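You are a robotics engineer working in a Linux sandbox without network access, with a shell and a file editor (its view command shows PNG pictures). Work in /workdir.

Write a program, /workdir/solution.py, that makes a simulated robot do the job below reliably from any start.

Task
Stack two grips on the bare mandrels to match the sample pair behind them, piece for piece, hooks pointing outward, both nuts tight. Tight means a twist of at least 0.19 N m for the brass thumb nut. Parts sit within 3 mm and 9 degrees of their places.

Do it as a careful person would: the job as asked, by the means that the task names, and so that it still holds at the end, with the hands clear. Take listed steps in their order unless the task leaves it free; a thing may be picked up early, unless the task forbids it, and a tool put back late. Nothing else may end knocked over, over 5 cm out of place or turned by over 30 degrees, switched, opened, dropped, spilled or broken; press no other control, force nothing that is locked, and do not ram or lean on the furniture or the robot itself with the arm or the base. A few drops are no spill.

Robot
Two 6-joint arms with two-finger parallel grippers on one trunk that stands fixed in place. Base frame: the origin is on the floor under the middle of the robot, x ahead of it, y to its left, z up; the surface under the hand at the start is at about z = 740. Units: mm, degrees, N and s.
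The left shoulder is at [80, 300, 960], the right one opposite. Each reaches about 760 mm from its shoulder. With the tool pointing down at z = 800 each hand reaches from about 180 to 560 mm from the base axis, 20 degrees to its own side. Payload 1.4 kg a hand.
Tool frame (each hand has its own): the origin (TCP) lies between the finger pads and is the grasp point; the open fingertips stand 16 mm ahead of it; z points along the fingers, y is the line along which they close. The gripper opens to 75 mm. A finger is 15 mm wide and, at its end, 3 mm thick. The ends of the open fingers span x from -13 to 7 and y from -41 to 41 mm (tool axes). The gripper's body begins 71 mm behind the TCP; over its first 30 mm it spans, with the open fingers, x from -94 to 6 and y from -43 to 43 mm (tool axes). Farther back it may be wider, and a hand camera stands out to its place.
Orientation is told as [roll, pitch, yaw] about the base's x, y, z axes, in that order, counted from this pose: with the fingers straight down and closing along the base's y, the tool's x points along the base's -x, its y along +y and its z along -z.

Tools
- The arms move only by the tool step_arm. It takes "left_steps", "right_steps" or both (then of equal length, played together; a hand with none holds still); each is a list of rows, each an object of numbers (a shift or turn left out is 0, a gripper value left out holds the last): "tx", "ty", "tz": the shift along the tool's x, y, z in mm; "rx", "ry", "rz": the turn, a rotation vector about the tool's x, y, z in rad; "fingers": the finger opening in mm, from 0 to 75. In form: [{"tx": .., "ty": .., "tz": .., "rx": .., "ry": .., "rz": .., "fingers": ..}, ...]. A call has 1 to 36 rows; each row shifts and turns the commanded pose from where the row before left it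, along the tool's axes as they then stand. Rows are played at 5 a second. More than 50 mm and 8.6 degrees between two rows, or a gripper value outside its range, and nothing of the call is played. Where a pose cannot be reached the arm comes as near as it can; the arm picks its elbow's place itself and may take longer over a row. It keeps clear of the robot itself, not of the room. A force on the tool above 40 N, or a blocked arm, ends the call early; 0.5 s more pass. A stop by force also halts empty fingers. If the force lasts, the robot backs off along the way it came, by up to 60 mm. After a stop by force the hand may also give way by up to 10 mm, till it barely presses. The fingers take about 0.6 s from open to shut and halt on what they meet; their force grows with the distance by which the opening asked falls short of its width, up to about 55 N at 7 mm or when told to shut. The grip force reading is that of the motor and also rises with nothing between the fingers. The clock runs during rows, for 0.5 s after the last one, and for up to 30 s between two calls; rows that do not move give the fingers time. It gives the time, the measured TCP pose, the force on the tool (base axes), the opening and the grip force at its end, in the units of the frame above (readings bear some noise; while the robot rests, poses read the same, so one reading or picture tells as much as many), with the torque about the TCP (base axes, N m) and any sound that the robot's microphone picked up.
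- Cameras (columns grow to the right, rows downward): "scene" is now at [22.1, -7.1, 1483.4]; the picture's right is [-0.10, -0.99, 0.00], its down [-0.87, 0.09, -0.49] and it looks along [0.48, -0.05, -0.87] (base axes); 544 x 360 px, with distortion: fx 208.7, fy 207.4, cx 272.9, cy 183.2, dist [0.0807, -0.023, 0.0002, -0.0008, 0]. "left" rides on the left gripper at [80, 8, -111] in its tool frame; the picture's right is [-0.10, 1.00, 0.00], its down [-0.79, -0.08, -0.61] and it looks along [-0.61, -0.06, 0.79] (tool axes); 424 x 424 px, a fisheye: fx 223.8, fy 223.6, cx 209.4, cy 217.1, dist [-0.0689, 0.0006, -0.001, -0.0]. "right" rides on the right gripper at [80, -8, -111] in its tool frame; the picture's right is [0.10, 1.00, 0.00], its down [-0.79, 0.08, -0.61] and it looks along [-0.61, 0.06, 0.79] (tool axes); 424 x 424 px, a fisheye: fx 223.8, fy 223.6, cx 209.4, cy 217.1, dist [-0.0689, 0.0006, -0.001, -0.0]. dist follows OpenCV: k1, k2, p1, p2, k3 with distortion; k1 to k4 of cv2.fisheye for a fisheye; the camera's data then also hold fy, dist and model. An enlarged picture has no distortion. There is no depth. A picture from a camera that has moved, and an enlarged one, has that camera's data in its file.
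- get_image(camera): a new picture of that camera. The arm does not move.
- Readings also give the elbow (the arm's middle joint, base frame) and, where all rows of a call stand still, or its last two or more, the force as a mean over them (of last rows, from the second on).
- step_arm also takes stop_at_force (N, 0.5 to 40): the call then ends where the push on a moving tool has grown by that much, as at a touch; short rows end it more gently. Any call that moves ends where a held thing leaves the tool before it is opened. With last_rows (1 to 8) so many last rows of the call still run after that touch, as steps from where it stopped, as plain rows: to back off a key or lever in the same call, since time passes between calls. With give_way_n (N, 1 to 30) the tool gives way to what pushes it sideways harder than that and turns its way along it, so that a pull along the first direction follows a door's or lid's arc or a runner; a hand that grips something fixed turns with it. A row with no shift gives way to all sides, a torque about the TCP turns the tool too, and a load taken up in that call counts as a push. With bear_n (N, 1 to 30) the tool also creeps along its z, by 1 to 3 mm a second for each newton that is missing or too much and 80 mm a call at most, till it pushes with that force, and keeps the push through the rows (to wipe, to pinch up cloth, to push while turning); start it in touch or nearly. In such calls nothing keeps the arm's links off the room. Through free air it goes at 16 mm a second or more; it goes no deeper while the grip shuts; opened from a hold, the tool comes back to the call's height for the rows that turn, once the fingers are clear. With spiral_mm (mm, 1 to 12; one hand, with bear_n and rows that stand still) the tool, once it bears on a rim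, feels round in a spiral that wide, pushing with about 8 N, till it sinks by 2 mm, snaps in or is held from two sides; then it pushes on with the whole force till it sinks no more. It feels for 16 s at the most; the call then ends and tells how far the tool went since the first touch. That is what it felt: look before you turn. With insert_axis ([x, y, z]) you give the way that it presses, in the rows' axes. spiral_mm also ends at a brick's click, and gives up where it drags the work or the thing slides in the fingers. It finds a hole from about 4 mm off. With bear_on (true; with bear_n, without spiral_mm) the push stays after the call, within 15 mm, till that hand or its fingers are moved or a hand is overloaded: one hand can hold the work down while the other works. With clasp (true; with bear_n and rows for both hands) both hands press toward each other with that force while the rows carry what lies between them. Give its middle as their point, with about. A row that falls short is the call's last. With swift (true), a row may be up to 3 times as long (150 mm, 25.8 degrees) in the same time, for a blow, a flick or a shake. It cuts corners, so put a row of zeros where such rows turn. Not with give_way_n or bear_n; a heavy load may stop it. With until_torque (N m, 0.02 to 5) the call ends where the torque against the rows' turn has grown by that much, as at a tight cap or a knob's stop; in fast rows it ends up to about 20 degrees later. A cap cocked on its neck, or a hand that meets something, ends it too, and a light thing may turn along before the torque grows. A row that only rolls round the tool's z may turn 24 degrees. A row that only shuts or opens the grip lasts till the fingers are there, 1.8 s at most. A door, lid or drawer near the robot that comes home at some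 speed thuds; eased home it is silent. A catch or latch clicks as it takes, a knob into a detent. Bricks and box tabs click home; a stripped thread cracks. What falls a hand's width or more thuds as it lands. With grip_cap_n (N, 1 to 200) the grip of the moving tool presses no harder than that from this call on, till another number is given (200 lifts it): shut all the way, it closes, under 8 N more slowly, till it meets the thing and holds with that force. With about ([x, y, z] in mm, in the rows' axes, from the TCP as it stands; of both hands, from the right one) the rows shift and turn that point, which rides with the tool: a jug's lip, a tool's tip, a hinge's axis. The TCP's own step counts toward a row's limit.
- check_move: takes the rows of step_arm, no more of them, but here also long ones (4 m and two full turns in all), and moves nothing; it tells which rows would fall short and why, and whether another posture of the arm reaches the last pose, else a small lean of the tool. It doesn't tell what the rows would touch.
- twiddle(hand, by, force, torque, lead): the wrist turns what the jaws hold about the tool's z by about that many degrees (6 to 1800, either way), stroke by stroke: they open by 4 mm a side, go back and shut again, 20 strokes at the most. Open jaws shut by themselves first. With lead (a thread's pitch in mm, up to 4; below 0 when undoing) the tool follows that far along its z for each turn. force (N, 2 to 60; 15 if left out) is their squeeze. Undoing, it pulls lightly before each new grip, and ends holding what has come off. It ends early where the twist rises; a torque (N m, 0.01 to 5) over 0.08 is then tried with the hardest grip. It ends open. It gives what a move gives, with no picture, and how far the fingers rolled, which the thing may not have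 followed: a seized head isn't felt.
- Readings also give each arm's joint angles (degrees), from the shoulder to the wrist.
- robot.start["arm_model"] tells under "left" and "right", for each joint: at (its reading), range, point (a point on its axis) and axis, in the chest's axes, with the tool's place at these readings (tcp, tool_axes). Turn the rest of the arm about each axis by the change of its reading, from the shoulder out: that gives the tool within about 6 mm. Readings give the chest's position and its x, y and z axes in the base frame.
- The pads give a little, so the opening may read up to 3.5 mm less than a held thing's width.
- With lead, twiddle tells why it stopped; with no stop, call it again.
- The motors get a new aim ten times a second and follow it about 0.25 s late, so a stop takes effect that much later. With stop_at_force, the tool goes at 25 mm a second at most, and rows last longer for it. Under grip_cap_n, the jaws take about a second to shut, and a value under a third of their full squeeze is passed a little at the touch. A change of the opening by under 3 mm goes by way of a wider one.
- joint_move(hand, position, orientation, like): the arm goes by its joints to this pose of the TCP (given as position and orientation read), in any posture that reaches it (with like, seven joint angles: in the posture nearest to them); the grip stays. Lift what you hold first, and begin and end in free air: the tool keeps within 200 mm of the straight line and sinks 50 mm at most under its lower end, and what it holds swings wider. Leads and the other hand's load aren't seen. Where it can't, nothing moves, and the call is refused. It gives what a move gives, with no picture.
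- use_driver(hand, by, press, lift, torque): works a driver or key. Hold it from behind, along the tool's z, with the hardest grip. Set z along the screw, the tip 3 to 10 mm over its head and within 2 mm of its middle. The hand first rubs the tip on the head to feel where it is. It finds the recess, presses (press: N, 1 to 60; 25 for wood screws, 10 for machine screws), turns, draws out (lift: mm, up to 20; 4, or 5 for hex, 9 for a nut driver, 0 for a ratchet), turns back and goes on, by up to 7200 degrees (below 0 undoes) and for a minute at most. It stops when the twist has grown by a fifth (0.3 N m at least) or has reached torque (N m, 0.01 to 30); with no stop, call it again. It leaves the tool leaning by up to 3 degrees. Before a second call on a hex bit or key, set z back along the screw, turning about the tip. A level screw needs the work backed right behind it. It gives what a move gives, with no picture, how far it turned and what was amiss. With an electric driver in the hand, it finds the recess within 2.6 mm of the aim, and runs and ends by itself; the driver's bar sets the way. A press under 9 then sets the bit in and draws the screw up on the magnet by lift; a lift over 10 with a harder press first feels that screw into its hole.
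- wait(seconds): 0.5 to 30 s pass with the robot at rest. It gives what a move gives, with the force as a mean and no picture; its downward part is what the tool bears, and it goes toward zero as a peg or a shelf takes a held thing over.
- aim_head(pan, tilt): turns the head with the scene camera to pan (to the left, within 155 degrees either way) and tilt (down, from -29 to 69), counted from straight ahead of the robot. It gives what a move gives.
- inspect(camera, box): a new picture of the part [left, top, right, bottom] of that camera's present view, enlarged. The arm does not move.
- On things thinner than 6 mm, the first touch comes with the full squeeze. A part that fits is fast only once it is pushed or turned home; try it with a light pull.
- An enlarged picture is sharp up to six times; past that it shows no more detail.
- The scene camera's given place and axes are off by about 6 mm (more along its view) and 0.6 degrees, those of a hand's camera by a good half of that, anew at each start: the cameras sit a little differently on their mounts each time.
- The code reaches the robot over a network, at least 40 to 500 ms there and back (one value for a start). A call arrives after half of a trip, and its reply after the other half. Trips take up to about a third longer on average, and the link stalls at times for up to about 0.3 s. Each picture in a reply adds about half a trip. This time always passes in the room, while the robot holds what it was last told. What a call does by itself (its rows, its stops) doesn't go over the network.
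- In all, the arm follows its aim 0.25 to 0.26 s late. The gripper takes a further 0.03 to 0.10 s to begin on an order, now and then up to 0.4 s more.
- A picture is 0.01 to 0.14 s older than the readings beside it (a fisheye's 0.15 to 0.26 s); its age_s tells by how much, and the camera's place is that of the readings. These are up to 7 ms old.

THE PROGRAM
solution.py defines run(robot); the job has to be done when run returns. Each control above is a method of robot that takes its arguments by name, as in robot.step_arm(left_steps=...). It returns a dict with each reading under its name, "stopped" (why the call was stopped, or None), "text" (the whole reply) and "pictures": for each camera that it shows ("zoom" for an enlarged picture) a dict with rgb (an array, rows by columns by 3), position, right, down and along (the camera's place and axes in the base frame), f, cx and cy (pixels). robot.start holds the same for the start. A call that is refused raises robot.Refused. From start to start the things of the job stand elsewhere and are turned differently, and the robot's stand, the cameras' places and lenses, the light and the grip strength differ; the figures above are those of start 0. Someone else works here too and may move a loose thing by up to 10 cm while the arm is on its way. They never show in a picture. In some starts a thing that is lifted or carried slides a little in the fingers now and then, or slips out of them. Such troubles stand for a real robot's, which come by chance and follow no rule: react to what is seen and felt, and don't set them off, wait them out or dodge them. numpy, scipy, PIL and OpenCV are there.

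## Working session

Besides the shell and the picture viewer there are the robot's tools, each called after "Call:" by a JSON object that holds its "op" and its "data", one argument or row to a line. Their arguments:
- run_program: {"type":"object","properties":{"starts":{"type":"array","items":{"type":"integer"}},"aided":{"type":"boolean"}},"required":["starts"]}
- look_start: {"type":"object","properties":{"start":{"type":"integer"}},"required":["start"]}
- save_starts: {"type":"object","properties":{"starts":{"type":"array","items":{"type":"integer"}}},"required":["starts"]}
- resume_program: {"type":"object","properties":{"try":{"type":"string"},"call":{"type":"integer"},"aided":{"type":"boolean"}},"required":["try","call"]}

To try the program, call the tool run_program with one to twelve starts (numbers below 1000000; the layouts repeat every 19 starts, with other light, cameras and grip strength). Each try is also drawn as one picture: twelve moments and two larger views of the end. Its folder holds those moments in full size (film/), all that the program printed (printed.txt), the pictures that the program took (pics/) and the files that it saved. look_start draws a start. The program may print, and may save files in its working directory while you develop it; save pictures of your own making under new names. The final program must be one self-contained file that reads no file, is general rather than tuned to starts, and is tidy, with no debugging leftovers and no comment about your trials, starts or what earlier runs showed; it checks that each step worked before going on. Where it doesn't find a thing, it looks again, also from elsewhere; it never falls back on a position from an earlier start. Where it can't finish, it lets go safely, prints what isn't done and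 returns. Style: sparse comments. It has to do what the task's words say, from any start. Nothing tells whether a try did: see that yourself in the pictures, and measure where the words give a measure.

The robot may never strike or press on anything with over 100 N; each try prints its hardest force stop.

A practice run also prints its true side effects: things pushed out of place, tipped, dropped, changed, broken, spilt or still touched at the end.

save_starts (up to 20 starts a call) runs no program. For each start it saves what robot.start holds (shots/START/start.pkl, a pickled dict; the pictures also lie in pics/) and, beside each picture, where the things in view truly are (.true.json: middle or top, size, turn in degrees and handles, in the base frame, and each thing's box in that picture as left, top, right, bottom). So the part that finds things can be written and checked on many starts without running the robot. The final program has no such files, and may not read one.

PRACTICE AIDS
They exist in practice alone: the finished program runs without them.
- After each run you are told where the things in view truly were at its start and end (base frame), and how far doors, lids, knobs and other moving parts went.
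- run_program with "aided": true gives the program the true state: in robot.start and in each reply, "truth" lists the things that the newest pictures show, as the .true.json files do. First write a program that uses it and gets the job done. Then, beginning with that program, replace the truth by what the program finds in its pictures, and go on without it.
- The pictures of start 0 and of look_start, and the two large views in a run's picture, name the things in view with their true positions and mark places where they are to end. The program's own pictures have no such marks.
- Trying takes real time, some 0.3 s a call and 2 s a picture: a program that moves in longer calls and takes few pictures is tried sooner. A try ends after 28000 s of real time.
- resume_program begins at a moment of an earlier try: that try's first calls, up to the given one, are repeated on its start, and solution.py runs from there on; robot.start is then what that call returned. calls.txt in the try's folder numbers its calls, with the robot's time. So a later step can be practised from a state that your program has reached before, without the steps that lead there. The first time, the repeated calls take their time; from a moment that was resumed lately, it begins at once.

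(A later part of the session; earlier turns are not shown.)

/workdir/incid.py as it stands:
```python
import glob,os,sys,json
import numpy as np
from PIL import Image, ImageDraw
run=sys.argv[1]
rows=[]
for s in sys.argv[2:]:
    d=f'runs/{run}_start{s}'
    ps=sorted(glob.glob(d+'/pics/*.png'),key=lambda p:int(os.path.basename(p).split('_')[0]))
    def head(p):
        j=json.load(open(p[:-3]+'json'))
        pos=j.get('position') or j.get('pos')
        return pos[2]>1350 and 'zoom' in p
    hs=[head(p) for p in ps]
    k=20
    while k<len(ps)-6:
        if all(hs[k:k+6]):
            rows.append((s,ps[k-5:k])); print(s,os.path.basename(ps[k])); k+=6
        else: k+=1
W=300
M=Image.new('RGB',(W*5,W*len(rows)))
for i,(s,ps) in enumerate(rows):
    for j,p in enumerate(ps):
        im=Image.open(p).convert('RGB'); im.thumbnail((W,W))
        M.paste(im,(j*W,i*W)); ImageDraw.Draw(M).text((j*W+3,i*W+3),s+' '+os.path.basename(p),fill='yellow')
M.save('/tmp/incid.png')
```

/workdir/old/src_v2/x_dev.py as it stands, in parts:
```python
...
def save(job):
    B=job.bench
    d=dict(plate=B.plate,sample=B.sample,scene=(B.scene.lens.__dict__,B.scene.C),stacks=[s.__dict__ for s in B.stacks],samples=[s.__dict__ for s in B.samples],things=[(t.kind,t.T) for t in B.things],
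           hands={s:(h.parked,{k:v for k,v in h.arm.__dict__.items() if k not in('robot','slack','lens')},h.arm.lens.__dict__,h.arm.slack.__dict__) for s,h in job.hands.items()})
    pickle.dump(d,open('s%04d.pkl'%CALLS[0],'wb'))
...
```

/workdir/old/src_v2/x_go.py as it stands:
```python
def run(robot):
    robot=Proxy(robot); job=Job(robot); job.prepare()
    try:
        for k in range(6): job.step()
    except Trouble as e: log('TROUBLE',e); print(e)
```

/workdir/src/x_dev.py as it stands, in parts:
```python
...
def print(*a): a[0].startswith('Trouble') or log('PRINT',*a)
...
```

View /tmp/incid.png

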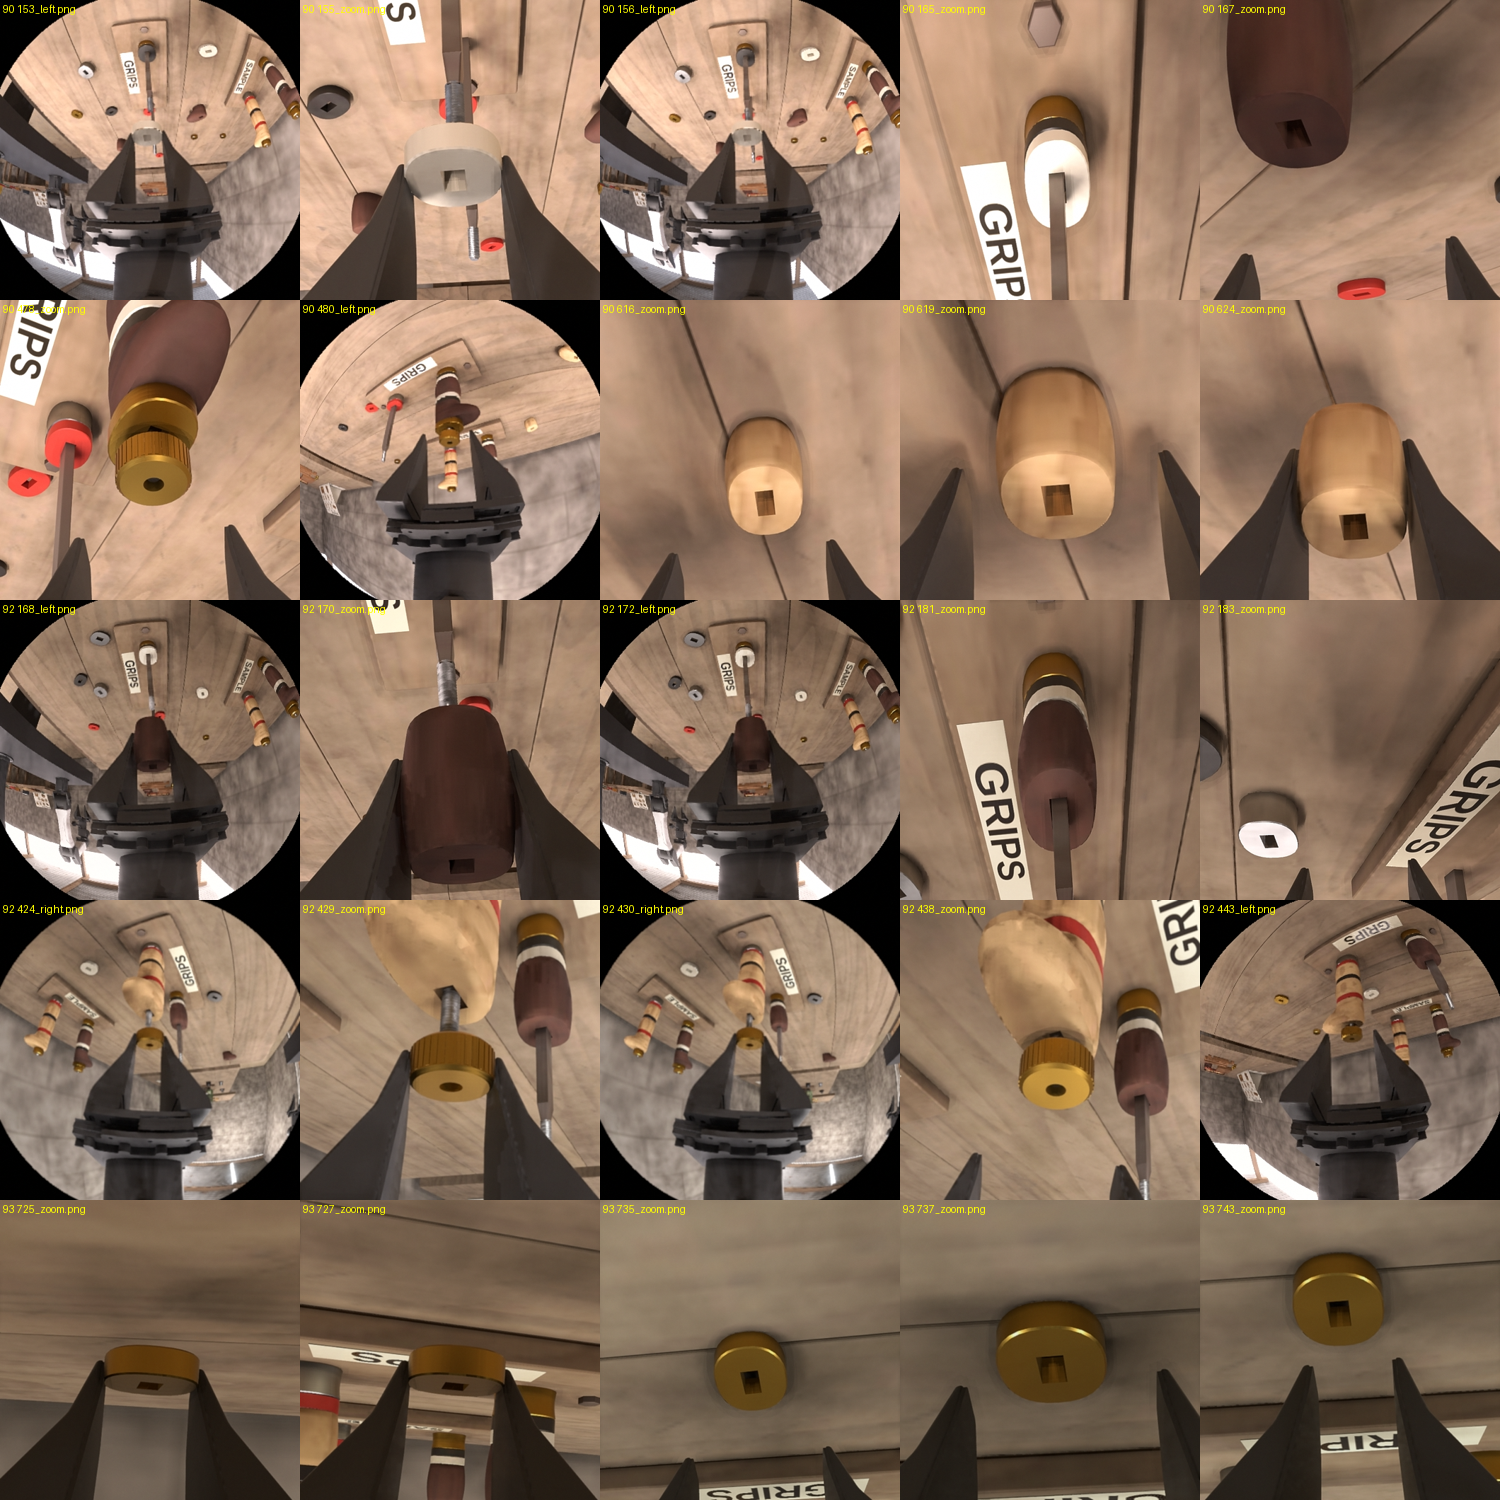

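```bash
cd /workdir && export OMP_NUM_THREADS=1 && python3 incid.py 040 94 96 98 101; sed -n '555,590p' runs/040_start92/calls.txt | tr '\n' ';'; cat src/x_log.py | head -150
```

```text
94 563_zoom.png
96 048_zoom.png
96 453_zoom.png
98 157_zoom.png
101 806_zoom.png
555 1056.3 s step_arm;556 1059.5 s step_arm;557 1060.5 s joint_move;558 1067.3 s step_arm;559 1067.6 s inspect;560 1068.0 s inspect;561 1068.4 s inspect;562 1068.8 s inspect;563 1069.2 s inspect;564 1069.6 s inspect;565 1093.8 s joint_move;566 1100.5 s step_arm;567 1100.8 s get_image;568 1103.6 s step_arm;569 1106.2 s step_arm;570 1107.8 s step_arm;571 1109.4 s step_arm;572 1111.0 s step_arm;573 1112.3 s step_arm;574 1113.3 s step_arm;575 1114.4 s step_arm;576 1115.4 s step_arm;577 1116.5 s step_arm;578 1117.4 s step_arm;579 1118.4 s step_arm;580 1119.4 s step_arm;581 1120.4 s step_arm;582 1121.4 s step_arm;583 1122.4 s step_arm;584 1123.4 s step_arm;585 1124.4 s step_arm;586 1125.6 s step_arm;587 1128.2 s step_arm;588 1129.1 s step_arm;589 1130.3 s step_arm;590 1131.3 s step_arm;import pickle, time, os
np.set_printoptions(precision=1,suppress=True,linewidth=200)
LOG=[]
def bgr(a): return np.ascontiguousarray(a[:,:,::-1])
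def draw(view,items,scale=1,gamma=1):
    im=bgr((255*(view.rgb/255)**gamma).astype(np.uint8)); im=cv2.resize(im,None,fx=scale,fy=scale,interpolation=cv2.INTER_CUBIC)
    for it in items:
        col=it[2] if len(it)>2 else (0,255,0)
        for u in view.outline(it[0],it[1])[1]:
            x,y=np.round((u+.5)*scale-.5).astype(int); im[y:y+1+(scale>1),x:x+1+(scale>1)]=col
    return im
NS=[0]
def snap(tag,view,items):
    NS[0]+=1; im=draw(view,items,gamma=.7); cv2.putText(im,'%d %s'%(NS[0],tag),(3,14),0,.45,(0,255,255),1); cv2.imwrite('d%03d.jpg'%NS[0],im,[cv2.IMWRITE_JPEG_QUALITY,90])
def shape_of(name):
    return 'nut' if 'nut' in name else 'pommel' if 'pommel' in name else 'ferrule' if 'ferrule' in name else 'long block' if 'dark grip' in name else 'short block' if 'pale grip' in name else 'ring'
def true_pose(t,hook=12.5):
    T=pose(rot('z',t['yaw']),t['centre'])
    return T@pose(None,[-hook if 'pommel' in t['name'] else 0,0,-t['size'][2]/2])
_take=Arm.take
def take(self,reply):
    self.reply=reply; return _take(self,reply)
Arm.take=take
def show(A,tag='',T=None):
    e=A.read[:3,3]-A.aim[:3,3]
    print('%-10s t %.1f'%(tag,A.reply['t']),'T',A.T[:3,3],'lag',e,np.degrees(logm(A.read[:3,:3]@A.aim[:3,:3].T)),'' if T is None else 'err %s'%(A.T[:3,3]-T[:3,3]),'F',A.force,'M',np.round(A.torque*100),'w',A.width,A.reply[A.side+'_gripper_force'],A.reply['stopped'] or '',A.reply.get('sound',''))
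```

View /tmp/incid.png

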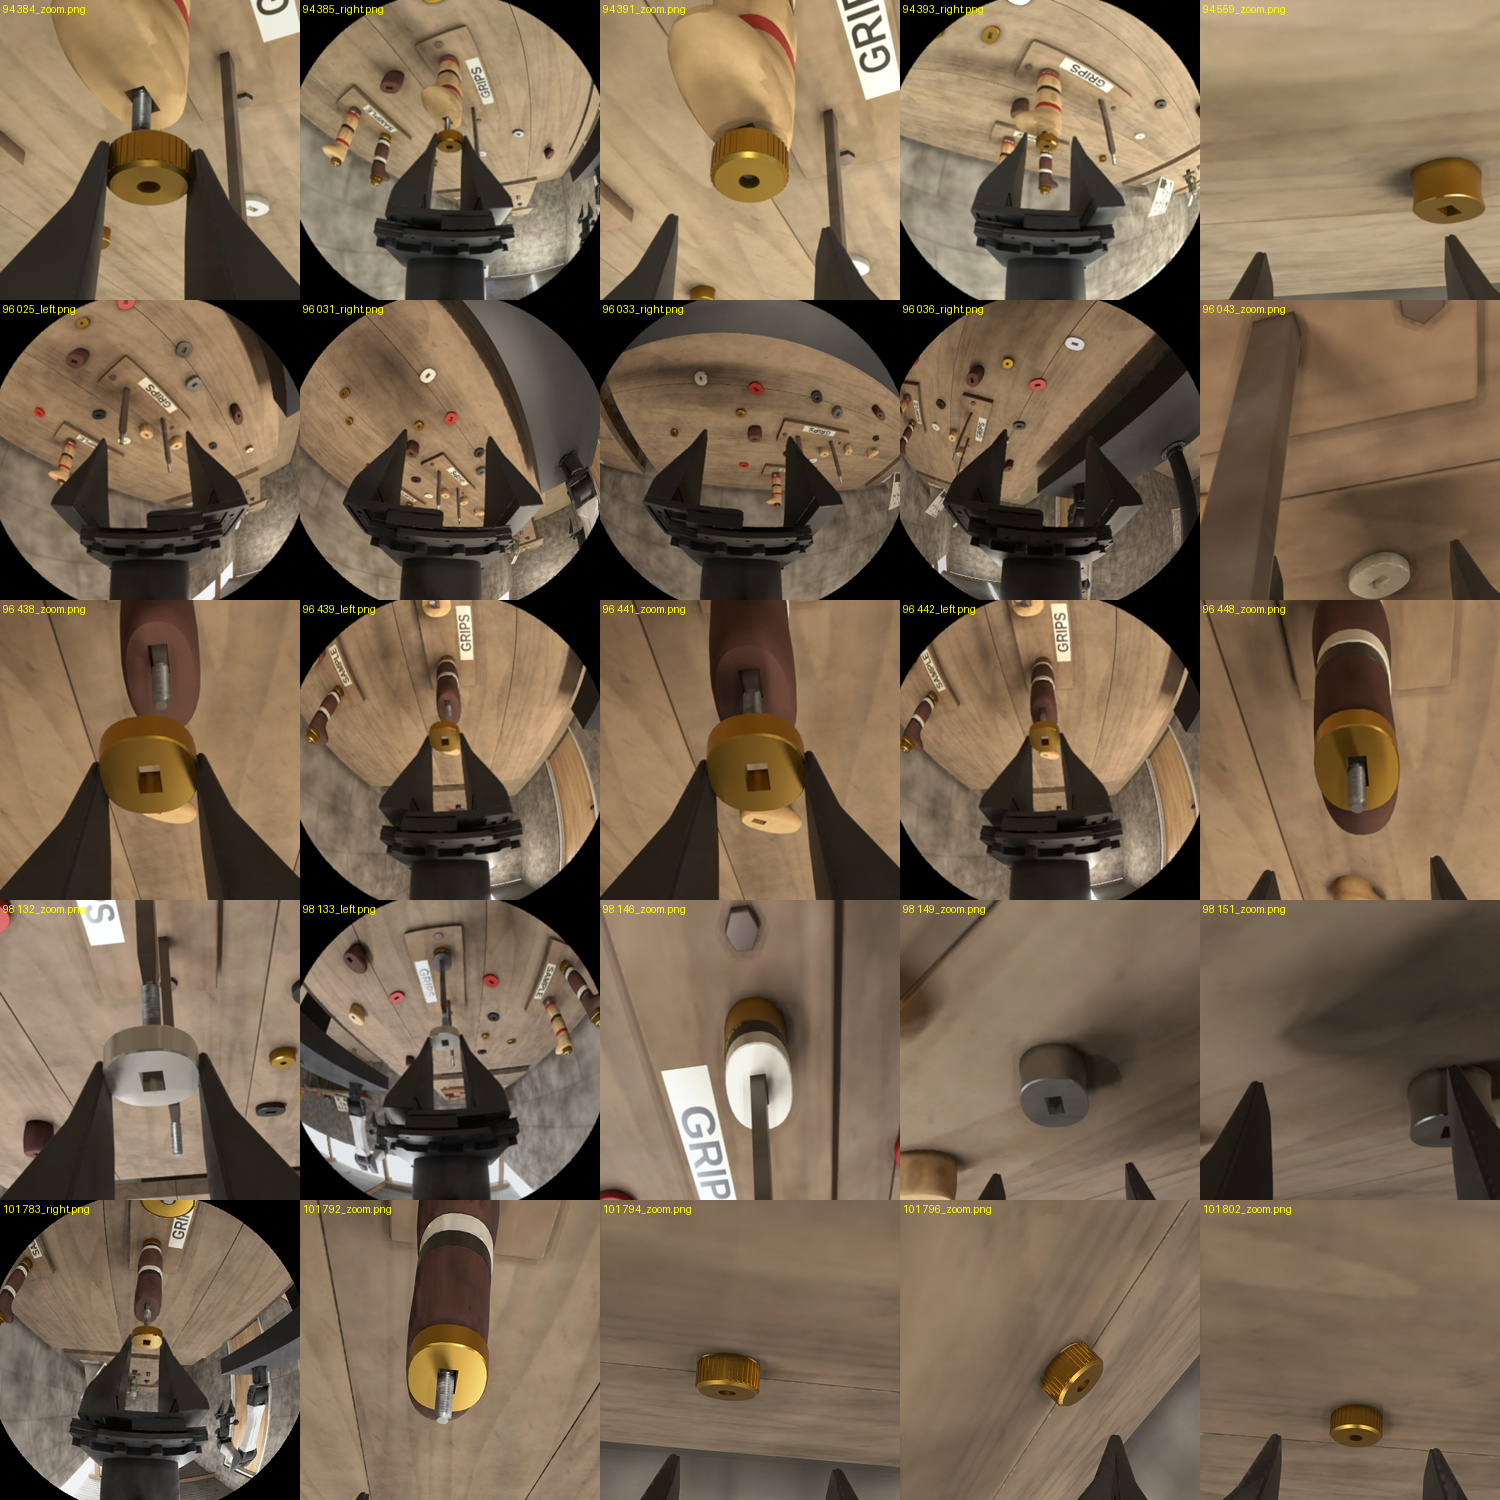

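```bash
cd /workdir && awk 'NR>=395 && NR<=558 {printf "%s:%.1f%s ", $1, $2-p, ($4=="step_arm"?"":"("$4")")} {p=$2}' runs/040_start92/calls.txt; echo; cat src/x_dev.py | head -120; cat src/x_go.py; grep -n "def nut_grip" -A48 src/h_plan.py
```

```text
395:8.5 396:1.0(joint_move) 397:6.7 398:0.3(get_image) 399:2.7 400:2.6 401:1.5 402:4.7 403:1.2 404:4.2 405:1.6 406:4.6 407:1.2 408:4.4 409:1.5 410:4.7 411:1.1 412:4.5 413:1.0 414:1.0 415:1.0 416:1.8 417:4.6 418:1.1 419:4.4 420:1.6 421:4.6 422:1.3 423:4.1 424:1.0 425:1.6 426:4.8 427:1.2 428:4.2 429:1.0 430:1.6 431:5.0 432:1.2 433:4.2 434:1.5 435:4.7 436:1.2 437:4.3 438:1.9 439:4.6 440:1.2 441:4.5 442:1.3 443:1.0 444:1.0 445:0.9 446:1.7 447:4.6 448:1.2 449:4.1 450:1.0 451:1.2 452:1.0 453:1.0 454:1.6 455:4.6 456:1.2 457:4.2 458:1.0 459:1.6 460:4.6 461:1.2 462:4.4 463:1.6 464:4.6 465:1.2 466:4.4 467:0.9 468:1.6 469:4.6 470:1.2 471:4.3 472:1.1 473:1.6 474:4.6 475:1.2 476:4.4 477:1.6 478:4.5 479:1.2 480:4.4 481:1.0 482:1.8 483:4.6 484:1.2 485:4.3 486:2.1 487:1.5 488:1.2 489:1.2 490:1.2 491:1.9 492:1.1 493:1.0 494:1.0 495:1.0 496:1.0 497:1.0 498:1.2 499:1.0 500:1.0 501:1.0 502:1.2 503:2.5 504:1.6 505:1.7 506:1.2 507:1.2 508:1.0 509:1.6 510:1.0 511:1.0 512:1.0 513:1.0 514:0.9 515:1.0 516:1.0 517:1.0 518:1.2 519:1.0 520:1.2 521:2.6 522:1.0 523:1.1 524:1.0 525:1.0 526:1.0 527:1.0 528:1.0 529:1.0 530:1.0 531:1.2 532:1.0 533:1.0 534:1.5 535:2.7 536:1.0 537:1.0 538:1.0 539:0.9 540:1.7 541:1.0 542:1.0 543:1.0 544:1.0 545:1.0 546:1.1 547:1.0 548:1.0 549:1.5 550:1.2 551:1.2 552:2.4 553:1.8 554:1.2 555:1.4 556:3.2 557:1.0(joint_move) 558:6.8 


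import pickle, time, os, traceback, io
np.set_printoptions(precision=1,suppress=True,linewidth=220)
LAST=[None]; LOGF=open('log.txt','w'); CALLS=[0]; NOW=[0.0]; TRUTH=[None]; NS=[0]; T0=time.time(); CAP=4800
_print=print
def log(*a): _print('%4d %6.1f'%(CALLS[0],NOW[0]),*a,file=LOGF,flush=True)
def print(*a): a[0].startswith('Trouble') or log('PRINT',*a)
def bgr(a): return np.ascontiguousarray(a[:,:,::-1])
def snap(tag,view,items):
    NS[0]+=1; im=bgr((255*(view.rgb/255)**.7).astype(np.uint8))
    for b,T in items:
        for u in view.outline(b,T)[1]: x,y=np.round(u).astype(int); im[y,x]=(0,255,0)
    cv2.putText(im,'%d c%d %s'%(NS[0],CALLS[0],tag),(3,14),0,.45,(0,255,255),1); cv2.imwrite('d%04d.jpg'%NS[0],im,[cv2.IMWRITE_JPEG_QUALITY,85]); return 'd%04d'%NS[0]
class Proxy:
    def __init__(s,r): s.r=r; s.start=r.start; s.Refused=r.Refused
    def __getattr__(s,n):
        f=getattr(s.r,n)
        def g(**k):
            if time.time()-T0>CAP: raise RuntimeError('time cap')
            CALLS[0]+=1; r=f(**k); NOW[0]=r.get('t',NOW[0]); TRUTH[0]=r.get('truth') or TRUTH[0]
            LAST[0]=r
            if r.get('sound') or r.get('stopped'): log('   !!',r.get('sound'),r.get('stopped'))
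            return r
        return g
def wrapm(cls,name,before=None,after=None):
    f=getattr(cls,name)
    def g(self,*a,**k):
        if before: before(self,*a,**k)
        r=f(self,*a,**k)
        if after: after(r,self,*a,**k)
        return r
    setattr(cls,name,g)
def state(A): return 'T %s lag %s %s F %s Mz %.2f w %.1f'%(A.T[:3,3],A.read[:3,3]-A.aim[:3,3],np.degrees(logm(A.read[:3,:3]@A.aim[:3,:3].T)),np.array(LAST[0][A.side+'_wrist_force']),A.torque[2],A.width)+' Q '+' '.join('%.2f'%v for X in (A.read,A.aim) for v in joints_for(A.side,X)[0])
wrapm(Arm,'play',after=lambda r,A,aims,**k: aims and log('      play',A.side[0],len(aims),state(A)))
FITS=[]
_refine=refine
def refine(views,body,T,*a,**k):
    f=_refine(views,body,T,*a,**k); f.views,f.body,f.six=views,body,a[1:2]==((4, 3, 2, 1.5, 1, 1),); FITS.append(f); del FITS[:-30]; return f
_locate=locate
LOC=[None]
def locate(*a,**k): f=_locate(*a,**k); LOC[0]=f[0]; return f
_fh=fit_held
def fit_held(*a):
    f=_fh(*a); LOC[0]=f or LOC[0]; f or log("   HELD NONE"); return f
def sd(f): return np.sqrt(np.diag(np.linalg.inv(f.info/9+1e-6*np.eye(6))))
def a_fix(r,B,arm,*a,**k):
    f=FITS[-1]; log('   fixture',r,'%.2f'%f.score,'off',offset(B.plate,f.T),[snap('fix',v,[(f.body,f.T)]) for v in PRE])
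PRE=[]
_learn=Arm.learn
def learn(self,fit,*a,**k): return _learn(self,fit,*a,**k)
def a_fix(r,B,arm,*a,**k):
    fs=[f for f in FITS if f.six]; f=max(fs,key=lambda f:f.merit); log('   fixture',r,'%.2f'%f.score,'(first %.2f n%d)'%(fs[0].score,len(fs)),'off',offset(B.plate,f.T),[snap('fix',v,[(f.body,f.T)]) for v in f.views])
wrapm(Bench,'sight_fixture',lambda *a,**k:FITS.clear(),a_fix)
OLD=[None]
def a_thing(r,B,arm,thing,*a,**k):
    f=REST[0] or LOC[0]; REST[0]=None; log('   see',thing.name,r,'%.2f'%f.score,'' if f is LOC[0] else 'ANY (%.2f)'%LOC[0].score,'tilt %.0f'%tilt_of(f.T),'off',offset(OLD[0],f.T),'->',offset(OLD[0],thing.T)[[0,1,5]],snap(thing.name,f.views[0],[(f.body,f.T)]))
REST=[None]
wrapm(Bench,'any_rest',after=lambda r,*a:REST.__setitem__(0,r))
wrapm(Bench,'sight_thing',lambda B,arm,thing,*a,**k:OLD.__setitem__(0,thing.T),a_thing)
_held=Hand.sight_held
def sight_held(h,*a,**k):
    H=h.H; LOC[0]=None
    try: return _held(h,*a,**k)
    finally:
        if LOC[0]: log('   held %.2f'%LOC[0].score,'moved',offset(H,h.H),snap('held',LOC[0].views[0],[(h.thing.body,h.arm.T@h.H)]))
Hand.sight_held=sight_held
wrapm(Hand,'pick',lambda h,g:log('PICK',h.side,g.thing.name,g.thing.T[:2,3],'%.0f'%yaw_of(g.thing.T),'TUMBLE'*(type(g) is Tumble),g.style,g.play,'way',g.way))
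wrapm(Hand,'put',lambda h,*a:log('PUT',h.thing.name),lambda r,h,*a:log('   put at',h.bench.things[-1].T[:2,3],'tilt %.0f'%tilt_of(h.bench.things[-1].T),h.bench.things[-1].sure))
wrapm(Hand,'thread',lambda h,s:log('THREAD',h.thing.name,s.side),lambda r,h,s:log('   threaded',r))
wrapm(Hand,'sink',after=lambda r,h,s,*a,**k:log('   sunk',r,h.off_tip(s)))
wrapm(TipGuess,'best',after=lambda r,g:log('   aside',r))
wrapm(TipGuess,'missed',lambda g,a:log('   MISS',a))
wrapm(Hand,'catch_tip',after=lambda r,h,s,*a:log('   caught',r,h.off_tip(s)))
def a_piece(r,B,v,s):
    f=max(FITS[-6:-3],key=lambda f:f.merit); log('   piece',s.kinds[s.count],'gain %.0f'%r,'%.2f'%f.score,snap('piece',f.views[0],[(f.body,f.T)]))
wrapm(Bench,'next_piece_gain',after=a_piece)
wrapm(Hand,'screw',lambda h,s,*a:log('SCREW',h.side,s.side,a))
wrapm(Hand,'drag',lambda h,t,*a:log('DRAG',h.side,t.name,a[0][:3,3],a[1][:3,3]))
wrapm(Trouble,'__init__',lambda e,m:log('TROUBLE',m))
wrapm(Hand,'let_go',lambda h:log('   let go',h.thing and (h.arm.T@h.H)[:3,3]))
wrapm(Arm,'correct',after=lambda r,A,T,*a,**k:log('      corr',A.T[:3,3]-T[:3,3]))
wrapm(Hand,'stroke',after=lambda r,h,s,*a:log('   stroke',r,'gap %.2f'%s.nut_gap))
wrapm(Hand,'twist',after=lambda r,h,s,*a:log('   TWIST %.2f'%r))
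def brief(ts): return [(t.name,*t.middle[:2].astype(int).tolist(),int(t.merit),*(['tilt %.0f'%tilt_of(t.T)]*(not t.upright)),*(['plate']*bool(t.upright and t.T[2,3]>745))) for t in ts]
wrapm(Bench,'survey',after=lambda r,B,f:log('SURVEY',len(B.things),'missing',list(B.missing().elements()),brief(t for t in B.things if not t.sure or not f),'TRUTH',odd()))
def odd(): return [(t['name'],*map(int,t['centre']),t['tilt']) for t in TRUTH[0] or [] if t['tilt']%180>5 or 741<t['foot_top_z'][0] and not any(np.linalg.norm(t['centre'][:2]-s.foot[:2,3])<22 for s in JOB[0].bench.stacks)]
JOB=[None]
wrapm(Job,'__init__',lambda j,r:JOB.__setitem__(0,j))
wrapm(Bench,'take_up',after=lambda r,B,S,least:log('   take up',r,least,brief(g[0] for g in S)))
wrapm(Bench,'looks_right',after=lambda r,B,s:log('LOOKS RIGHT',r))
_ft=find_things
def find_things(view,fixed,kinds,fallen,on_plates=False):
    r=_ft(view,fixed,kinds,fallen,on_plates)
    if on_plates: keep('find%d'%NS[0],view=vd(view),kinds=kinds,bench=bstate(JOB[0].bench),truth=TRUTH[0]); snap('find',view,[(g[0].body,g[0].T) for g in r])
    return r
def make(cls,d): o=cls.__new__(cls); o.__dict__.update(d); return o
wrapm(Job,'step',lambda j:(keep('step',bench=bstate(j.bench)),log('STEP real %.0f'%(time.time()-T0),[s.count for s in j.bench.stacks])))
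def verdict():
    out=[]
    for y in sorted({round(t['centre'][1]/10) for t in TRUTH[0] if 'ferrule' in t['name']}):
        out.append(' '.join('%s%d'%(''.join(w[:2] for w in t['name'].split()[::2]),t['centre'][2]-756) for t in sorted(TRUTH[0],key=lambda t:t['centre'][2]) if abs(t['centre'][1]-10*y)<20 and t['centre'][2]>760))
    return out
def vd(v): return dict(png=cv2.imencode('.png',v.rgb.astype(np.uint8))[1],lens=v.lens.__dict__,C=v.C,screens=v.screens)
def keep(tag,**k): pickle.dump(k,open('k%04d_%s.pkl'%(CALLS[0],tag),'wb'))
def bstate(B): return dict(plate=B.plate,sample=B.sample,stacks=[s.__dict__ for s in B.stacks],samples=[s.__dict__ for s in B.samples],things=[(t.kind,t.T) for t in B.things])
_zoom=Arm.zoom
ZOOM=[None]
def zoom(A,*a,**k):
    v=_zoom(A,*a,**k); ZOOM[0]=vd(v); return v
Arm.zoom=zoom
wrapm(Bench,'sight_thing',after=lambda r,B,arm,t,reach:keep('thing',view=ZOOM[0],kind=t.kind,T0=OLD[0],reach=reach,ok=r,bench=bstate(B),truth=TRUTH[0]))
H0=[None]
wrapm(Hand,'sight_held',lambda h:H0.__setitem__(0,h.H),lambda r,h:keep('held',view=ZOOM[0],kind=h.thing.kind,H0=H0[0],H=h.H,T=h.arm.T,width=h.arm.width,truth=TRUTH[0]))

_run=run
def run(robot):
    robot=Proxy(robot); log(os.getcwd())
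    try: _run(robot)
    except Exception: log('CRASH',traceback.format_exc())
    log('END real %.0f'%(time.time()-T0),[(s.count,s.tight) for s in JOB[0].bench.stacks])
324:def nut_grip(stack, heading, lean):
325-    T = stack.piece(-1)[1]
326-    return grip_pose(Thing(NUT, T), T, heading - yaw_of(T), lean, 5.0)
327-
328-
329-def off_nut(stack, heading, lean):
330-    return shifted(nut_grip(stack, heading, lean), rot("z", heading) @ [-35, 0, 12])
331-
332-
333-def nut_stroke(room, arms, stack):
334-    """The arm, its lean, and the first and last heading of the best stroke for turning a nut down."""
335-    best = -NO_WAY, None
336-    for arm in arms:
337-        for lean in (15, 20, 25, 30, 35):
338-            first = None
339-            for heading in range(120, -121, -5):
340-                G = nut_grip(stack, heading, lean)
341-                if arm.margin(G) > 9 and room.gap(arm.side, G, hand_balls(arm.side, 44)) > 12:
342-                    first = heading if first is None else min(first, heading + 150)
343-                    if first - heading >= 45:
344-                        worth = first - heading - 1.5 * lean
345-                        best = max(best, (worth, (arm, lean, first, heading)), key=lambda b: b[0])
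346-                else:
347-                    first = None
348-    return best[1]
```

```bash
cd /workdir && cat > solution.py <<'E'
def run(robot):
    print(robot.start["text"])
    robot.get_image(camera="scene")
    robot.inspect(camera="scene", box=[170, 90, 330, 196])
    robot.get_image(camera="left")
E
```

```text
(no output)
```

Call:
{"op": "resume_program", "data": {
  "try": "040_start92",
  "call": 550
}}

```text
start 92: the program ran to its end; ended at 1050 s after 3 calls; force stops 0; side effects: gr nut a is still touched; picture: runs/041_start92/film.png
truly, at the start (base frame, mm): brass ferrule middle [542.0, 451.0, 748.0], turned -128.0 degrees; black horn ring middle [417.0, 194.0, 744.0], turned 139.0 degrees; white bone ring middle [618.0, 24.0, 744.0], turned 108.0 degrees; dark grip block middle [388.0, -39.0, 760.0], turned 38.0 degrees; white bone ring middle [602.0, -265.0, 744.0], turned 146.0 degrees; black horn ring middle [400.0, 285.0, 744.0], turned -35.0 degrees; dark hooked pommel middle [376.0, 553.0, 756.0], turned 178.0 degrees; brass end ring middle [493.0, -148.0, 744.0], turned -161.0 degrees; steel ferrule middle [413.0, 106.0, 748.0], turned 108.0 degrees; red resin ring middle [512.0, -68.0, 744.0], turned -101.0 degrees; pale grip block middle [334.0, 355.0, 754.0], turned 143.0 degrees; black horn ring middle [346.0, 104.0, 744.0], turned 44.0 degrees; pale grip block middle [546.0, 283.0, 754.0], turned -173.0 degrees; red resin ring middle [307.0, -91.0, 744.0], turned -39.0 degrees; pale hooked pommel middle [489.0, 360.0, 756.0], turned -89.0 degrees; brass thumb nut middle [382.0, -282.0, 746.0], turned -97.0 degrees
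truly, at the end (base frame, mm): brass ferrule middle [495.0, 160.0, 764.0], turned 90.0 degrees; black horn ring middle [417.0, 194.0, 744.0], turned 139.0 degrees; white bone ring middle [618.0, 24.0, 744.0], turned 108.0 degrees; dark grip block middle [495.0, 160.0, 808.0], turned -89.0 degrees; white bone ring middle [495.0, 160.0, 784.0], turned -90.0 degrees; black horn ring middle [495.0, 160.0, 776.0], turned -90.0 degrees; brass end ring middle [493.0, -148.0, 744.0], turned -161.0 degrees; steel ferrule middle [495.0, 40.0, 764.0], turned 90.0 degrees; red resin ring middle [495.0, 40.0, 776.0], turned -89.0 degrees; pale grip block middle [495.0, 40.0, 830.0], turned 88.0 degrees; black horn ring middle [495.0, 40.0, 812.0], turned 90.0 degrees; pale grip block middle [495.0, 40.0, 794.0], turned 90.0 degrees; red resin ring middle [495.0, 40.0, 848.0], turned -91.0 degrees; pale hooked pommel middle [495.0, 27.0, 868.0], turned -92.0 degrees; brass thumb nut middle [495.0, 40.0, 890.0], turned 171.0 degrees; brass thumb nut middle [684.0, -214.0, 746.0], turned -45.0 degrees
t: 1048.3
left_position: [492.6, 36.7, 911.8]
left_orientation: [0.0, -35.3, -23.0]
left_wrist_force: [-3.1, 0.9, 2.3]
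left_wrist_torque: [-0.01, -0.02, 0.12]
left_grip_width: 0.0
left_gripper_force: 44.7
left_joint angles: [32.4, 31.4, 0.0, 84.2, 29.4, 95.4, 7.8]
left_elbow: [192.0, 216.0, 1185.0]
right_position: [15.2, -623.7, 978.6]
right_orientation: [2.9, -10.6, -104.2]
right_wrist_force: [-0.2, 0.1, -0.2]
right_wrist_torque: [-0.01, -0.05, 0.0]
right_grip_width: 41.8
right_gripper_force: 0.0
right_joint angles: [-99.5, 11.5, 0.0, 91.4, 66.3, 88.0, 4.6]
right_elbow: [45.6, -371.3, 1222.5]
left joints allow a turn about the tool's z of: [130.0, -110.0]
chest position: [-0.2, -0.1, 959.9]
chest axes: [[1.0, 0.0, 0.0001], [0.0, 1.0, 0.0], [-0.0001, 0.0, 1.0]]
head pan, tilt: [0.0, 58.0]
```

```bash
cd /workdir && export OMP_NUM_THREADS=1 && cat > row.py <<'E'
import glob,os,sys
from PIL import Image, ImageDraw
ps=[p for d in sys.argv[1:] for p in sorted(glob.glob(f'runs/{d}/pics/*.png'),key=lambda p:int(os.path.basename(p).split('_')[0]))[-3:]]
M=Image.new('RGB',(1540,430*((len(ps)+2)//3)))
for i,p in enumerate(ps):
    M.paste(Image.open(p).convert('RGB'),(i%3*548,i//3*430)); ImageDraw.Draw(M).text((i%3*548+3,i//3*430+3),p,fill='yellow')
M.save('/tmp/row.png')
E
python3 row.py 041_start92
```

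```text
(no output)
```

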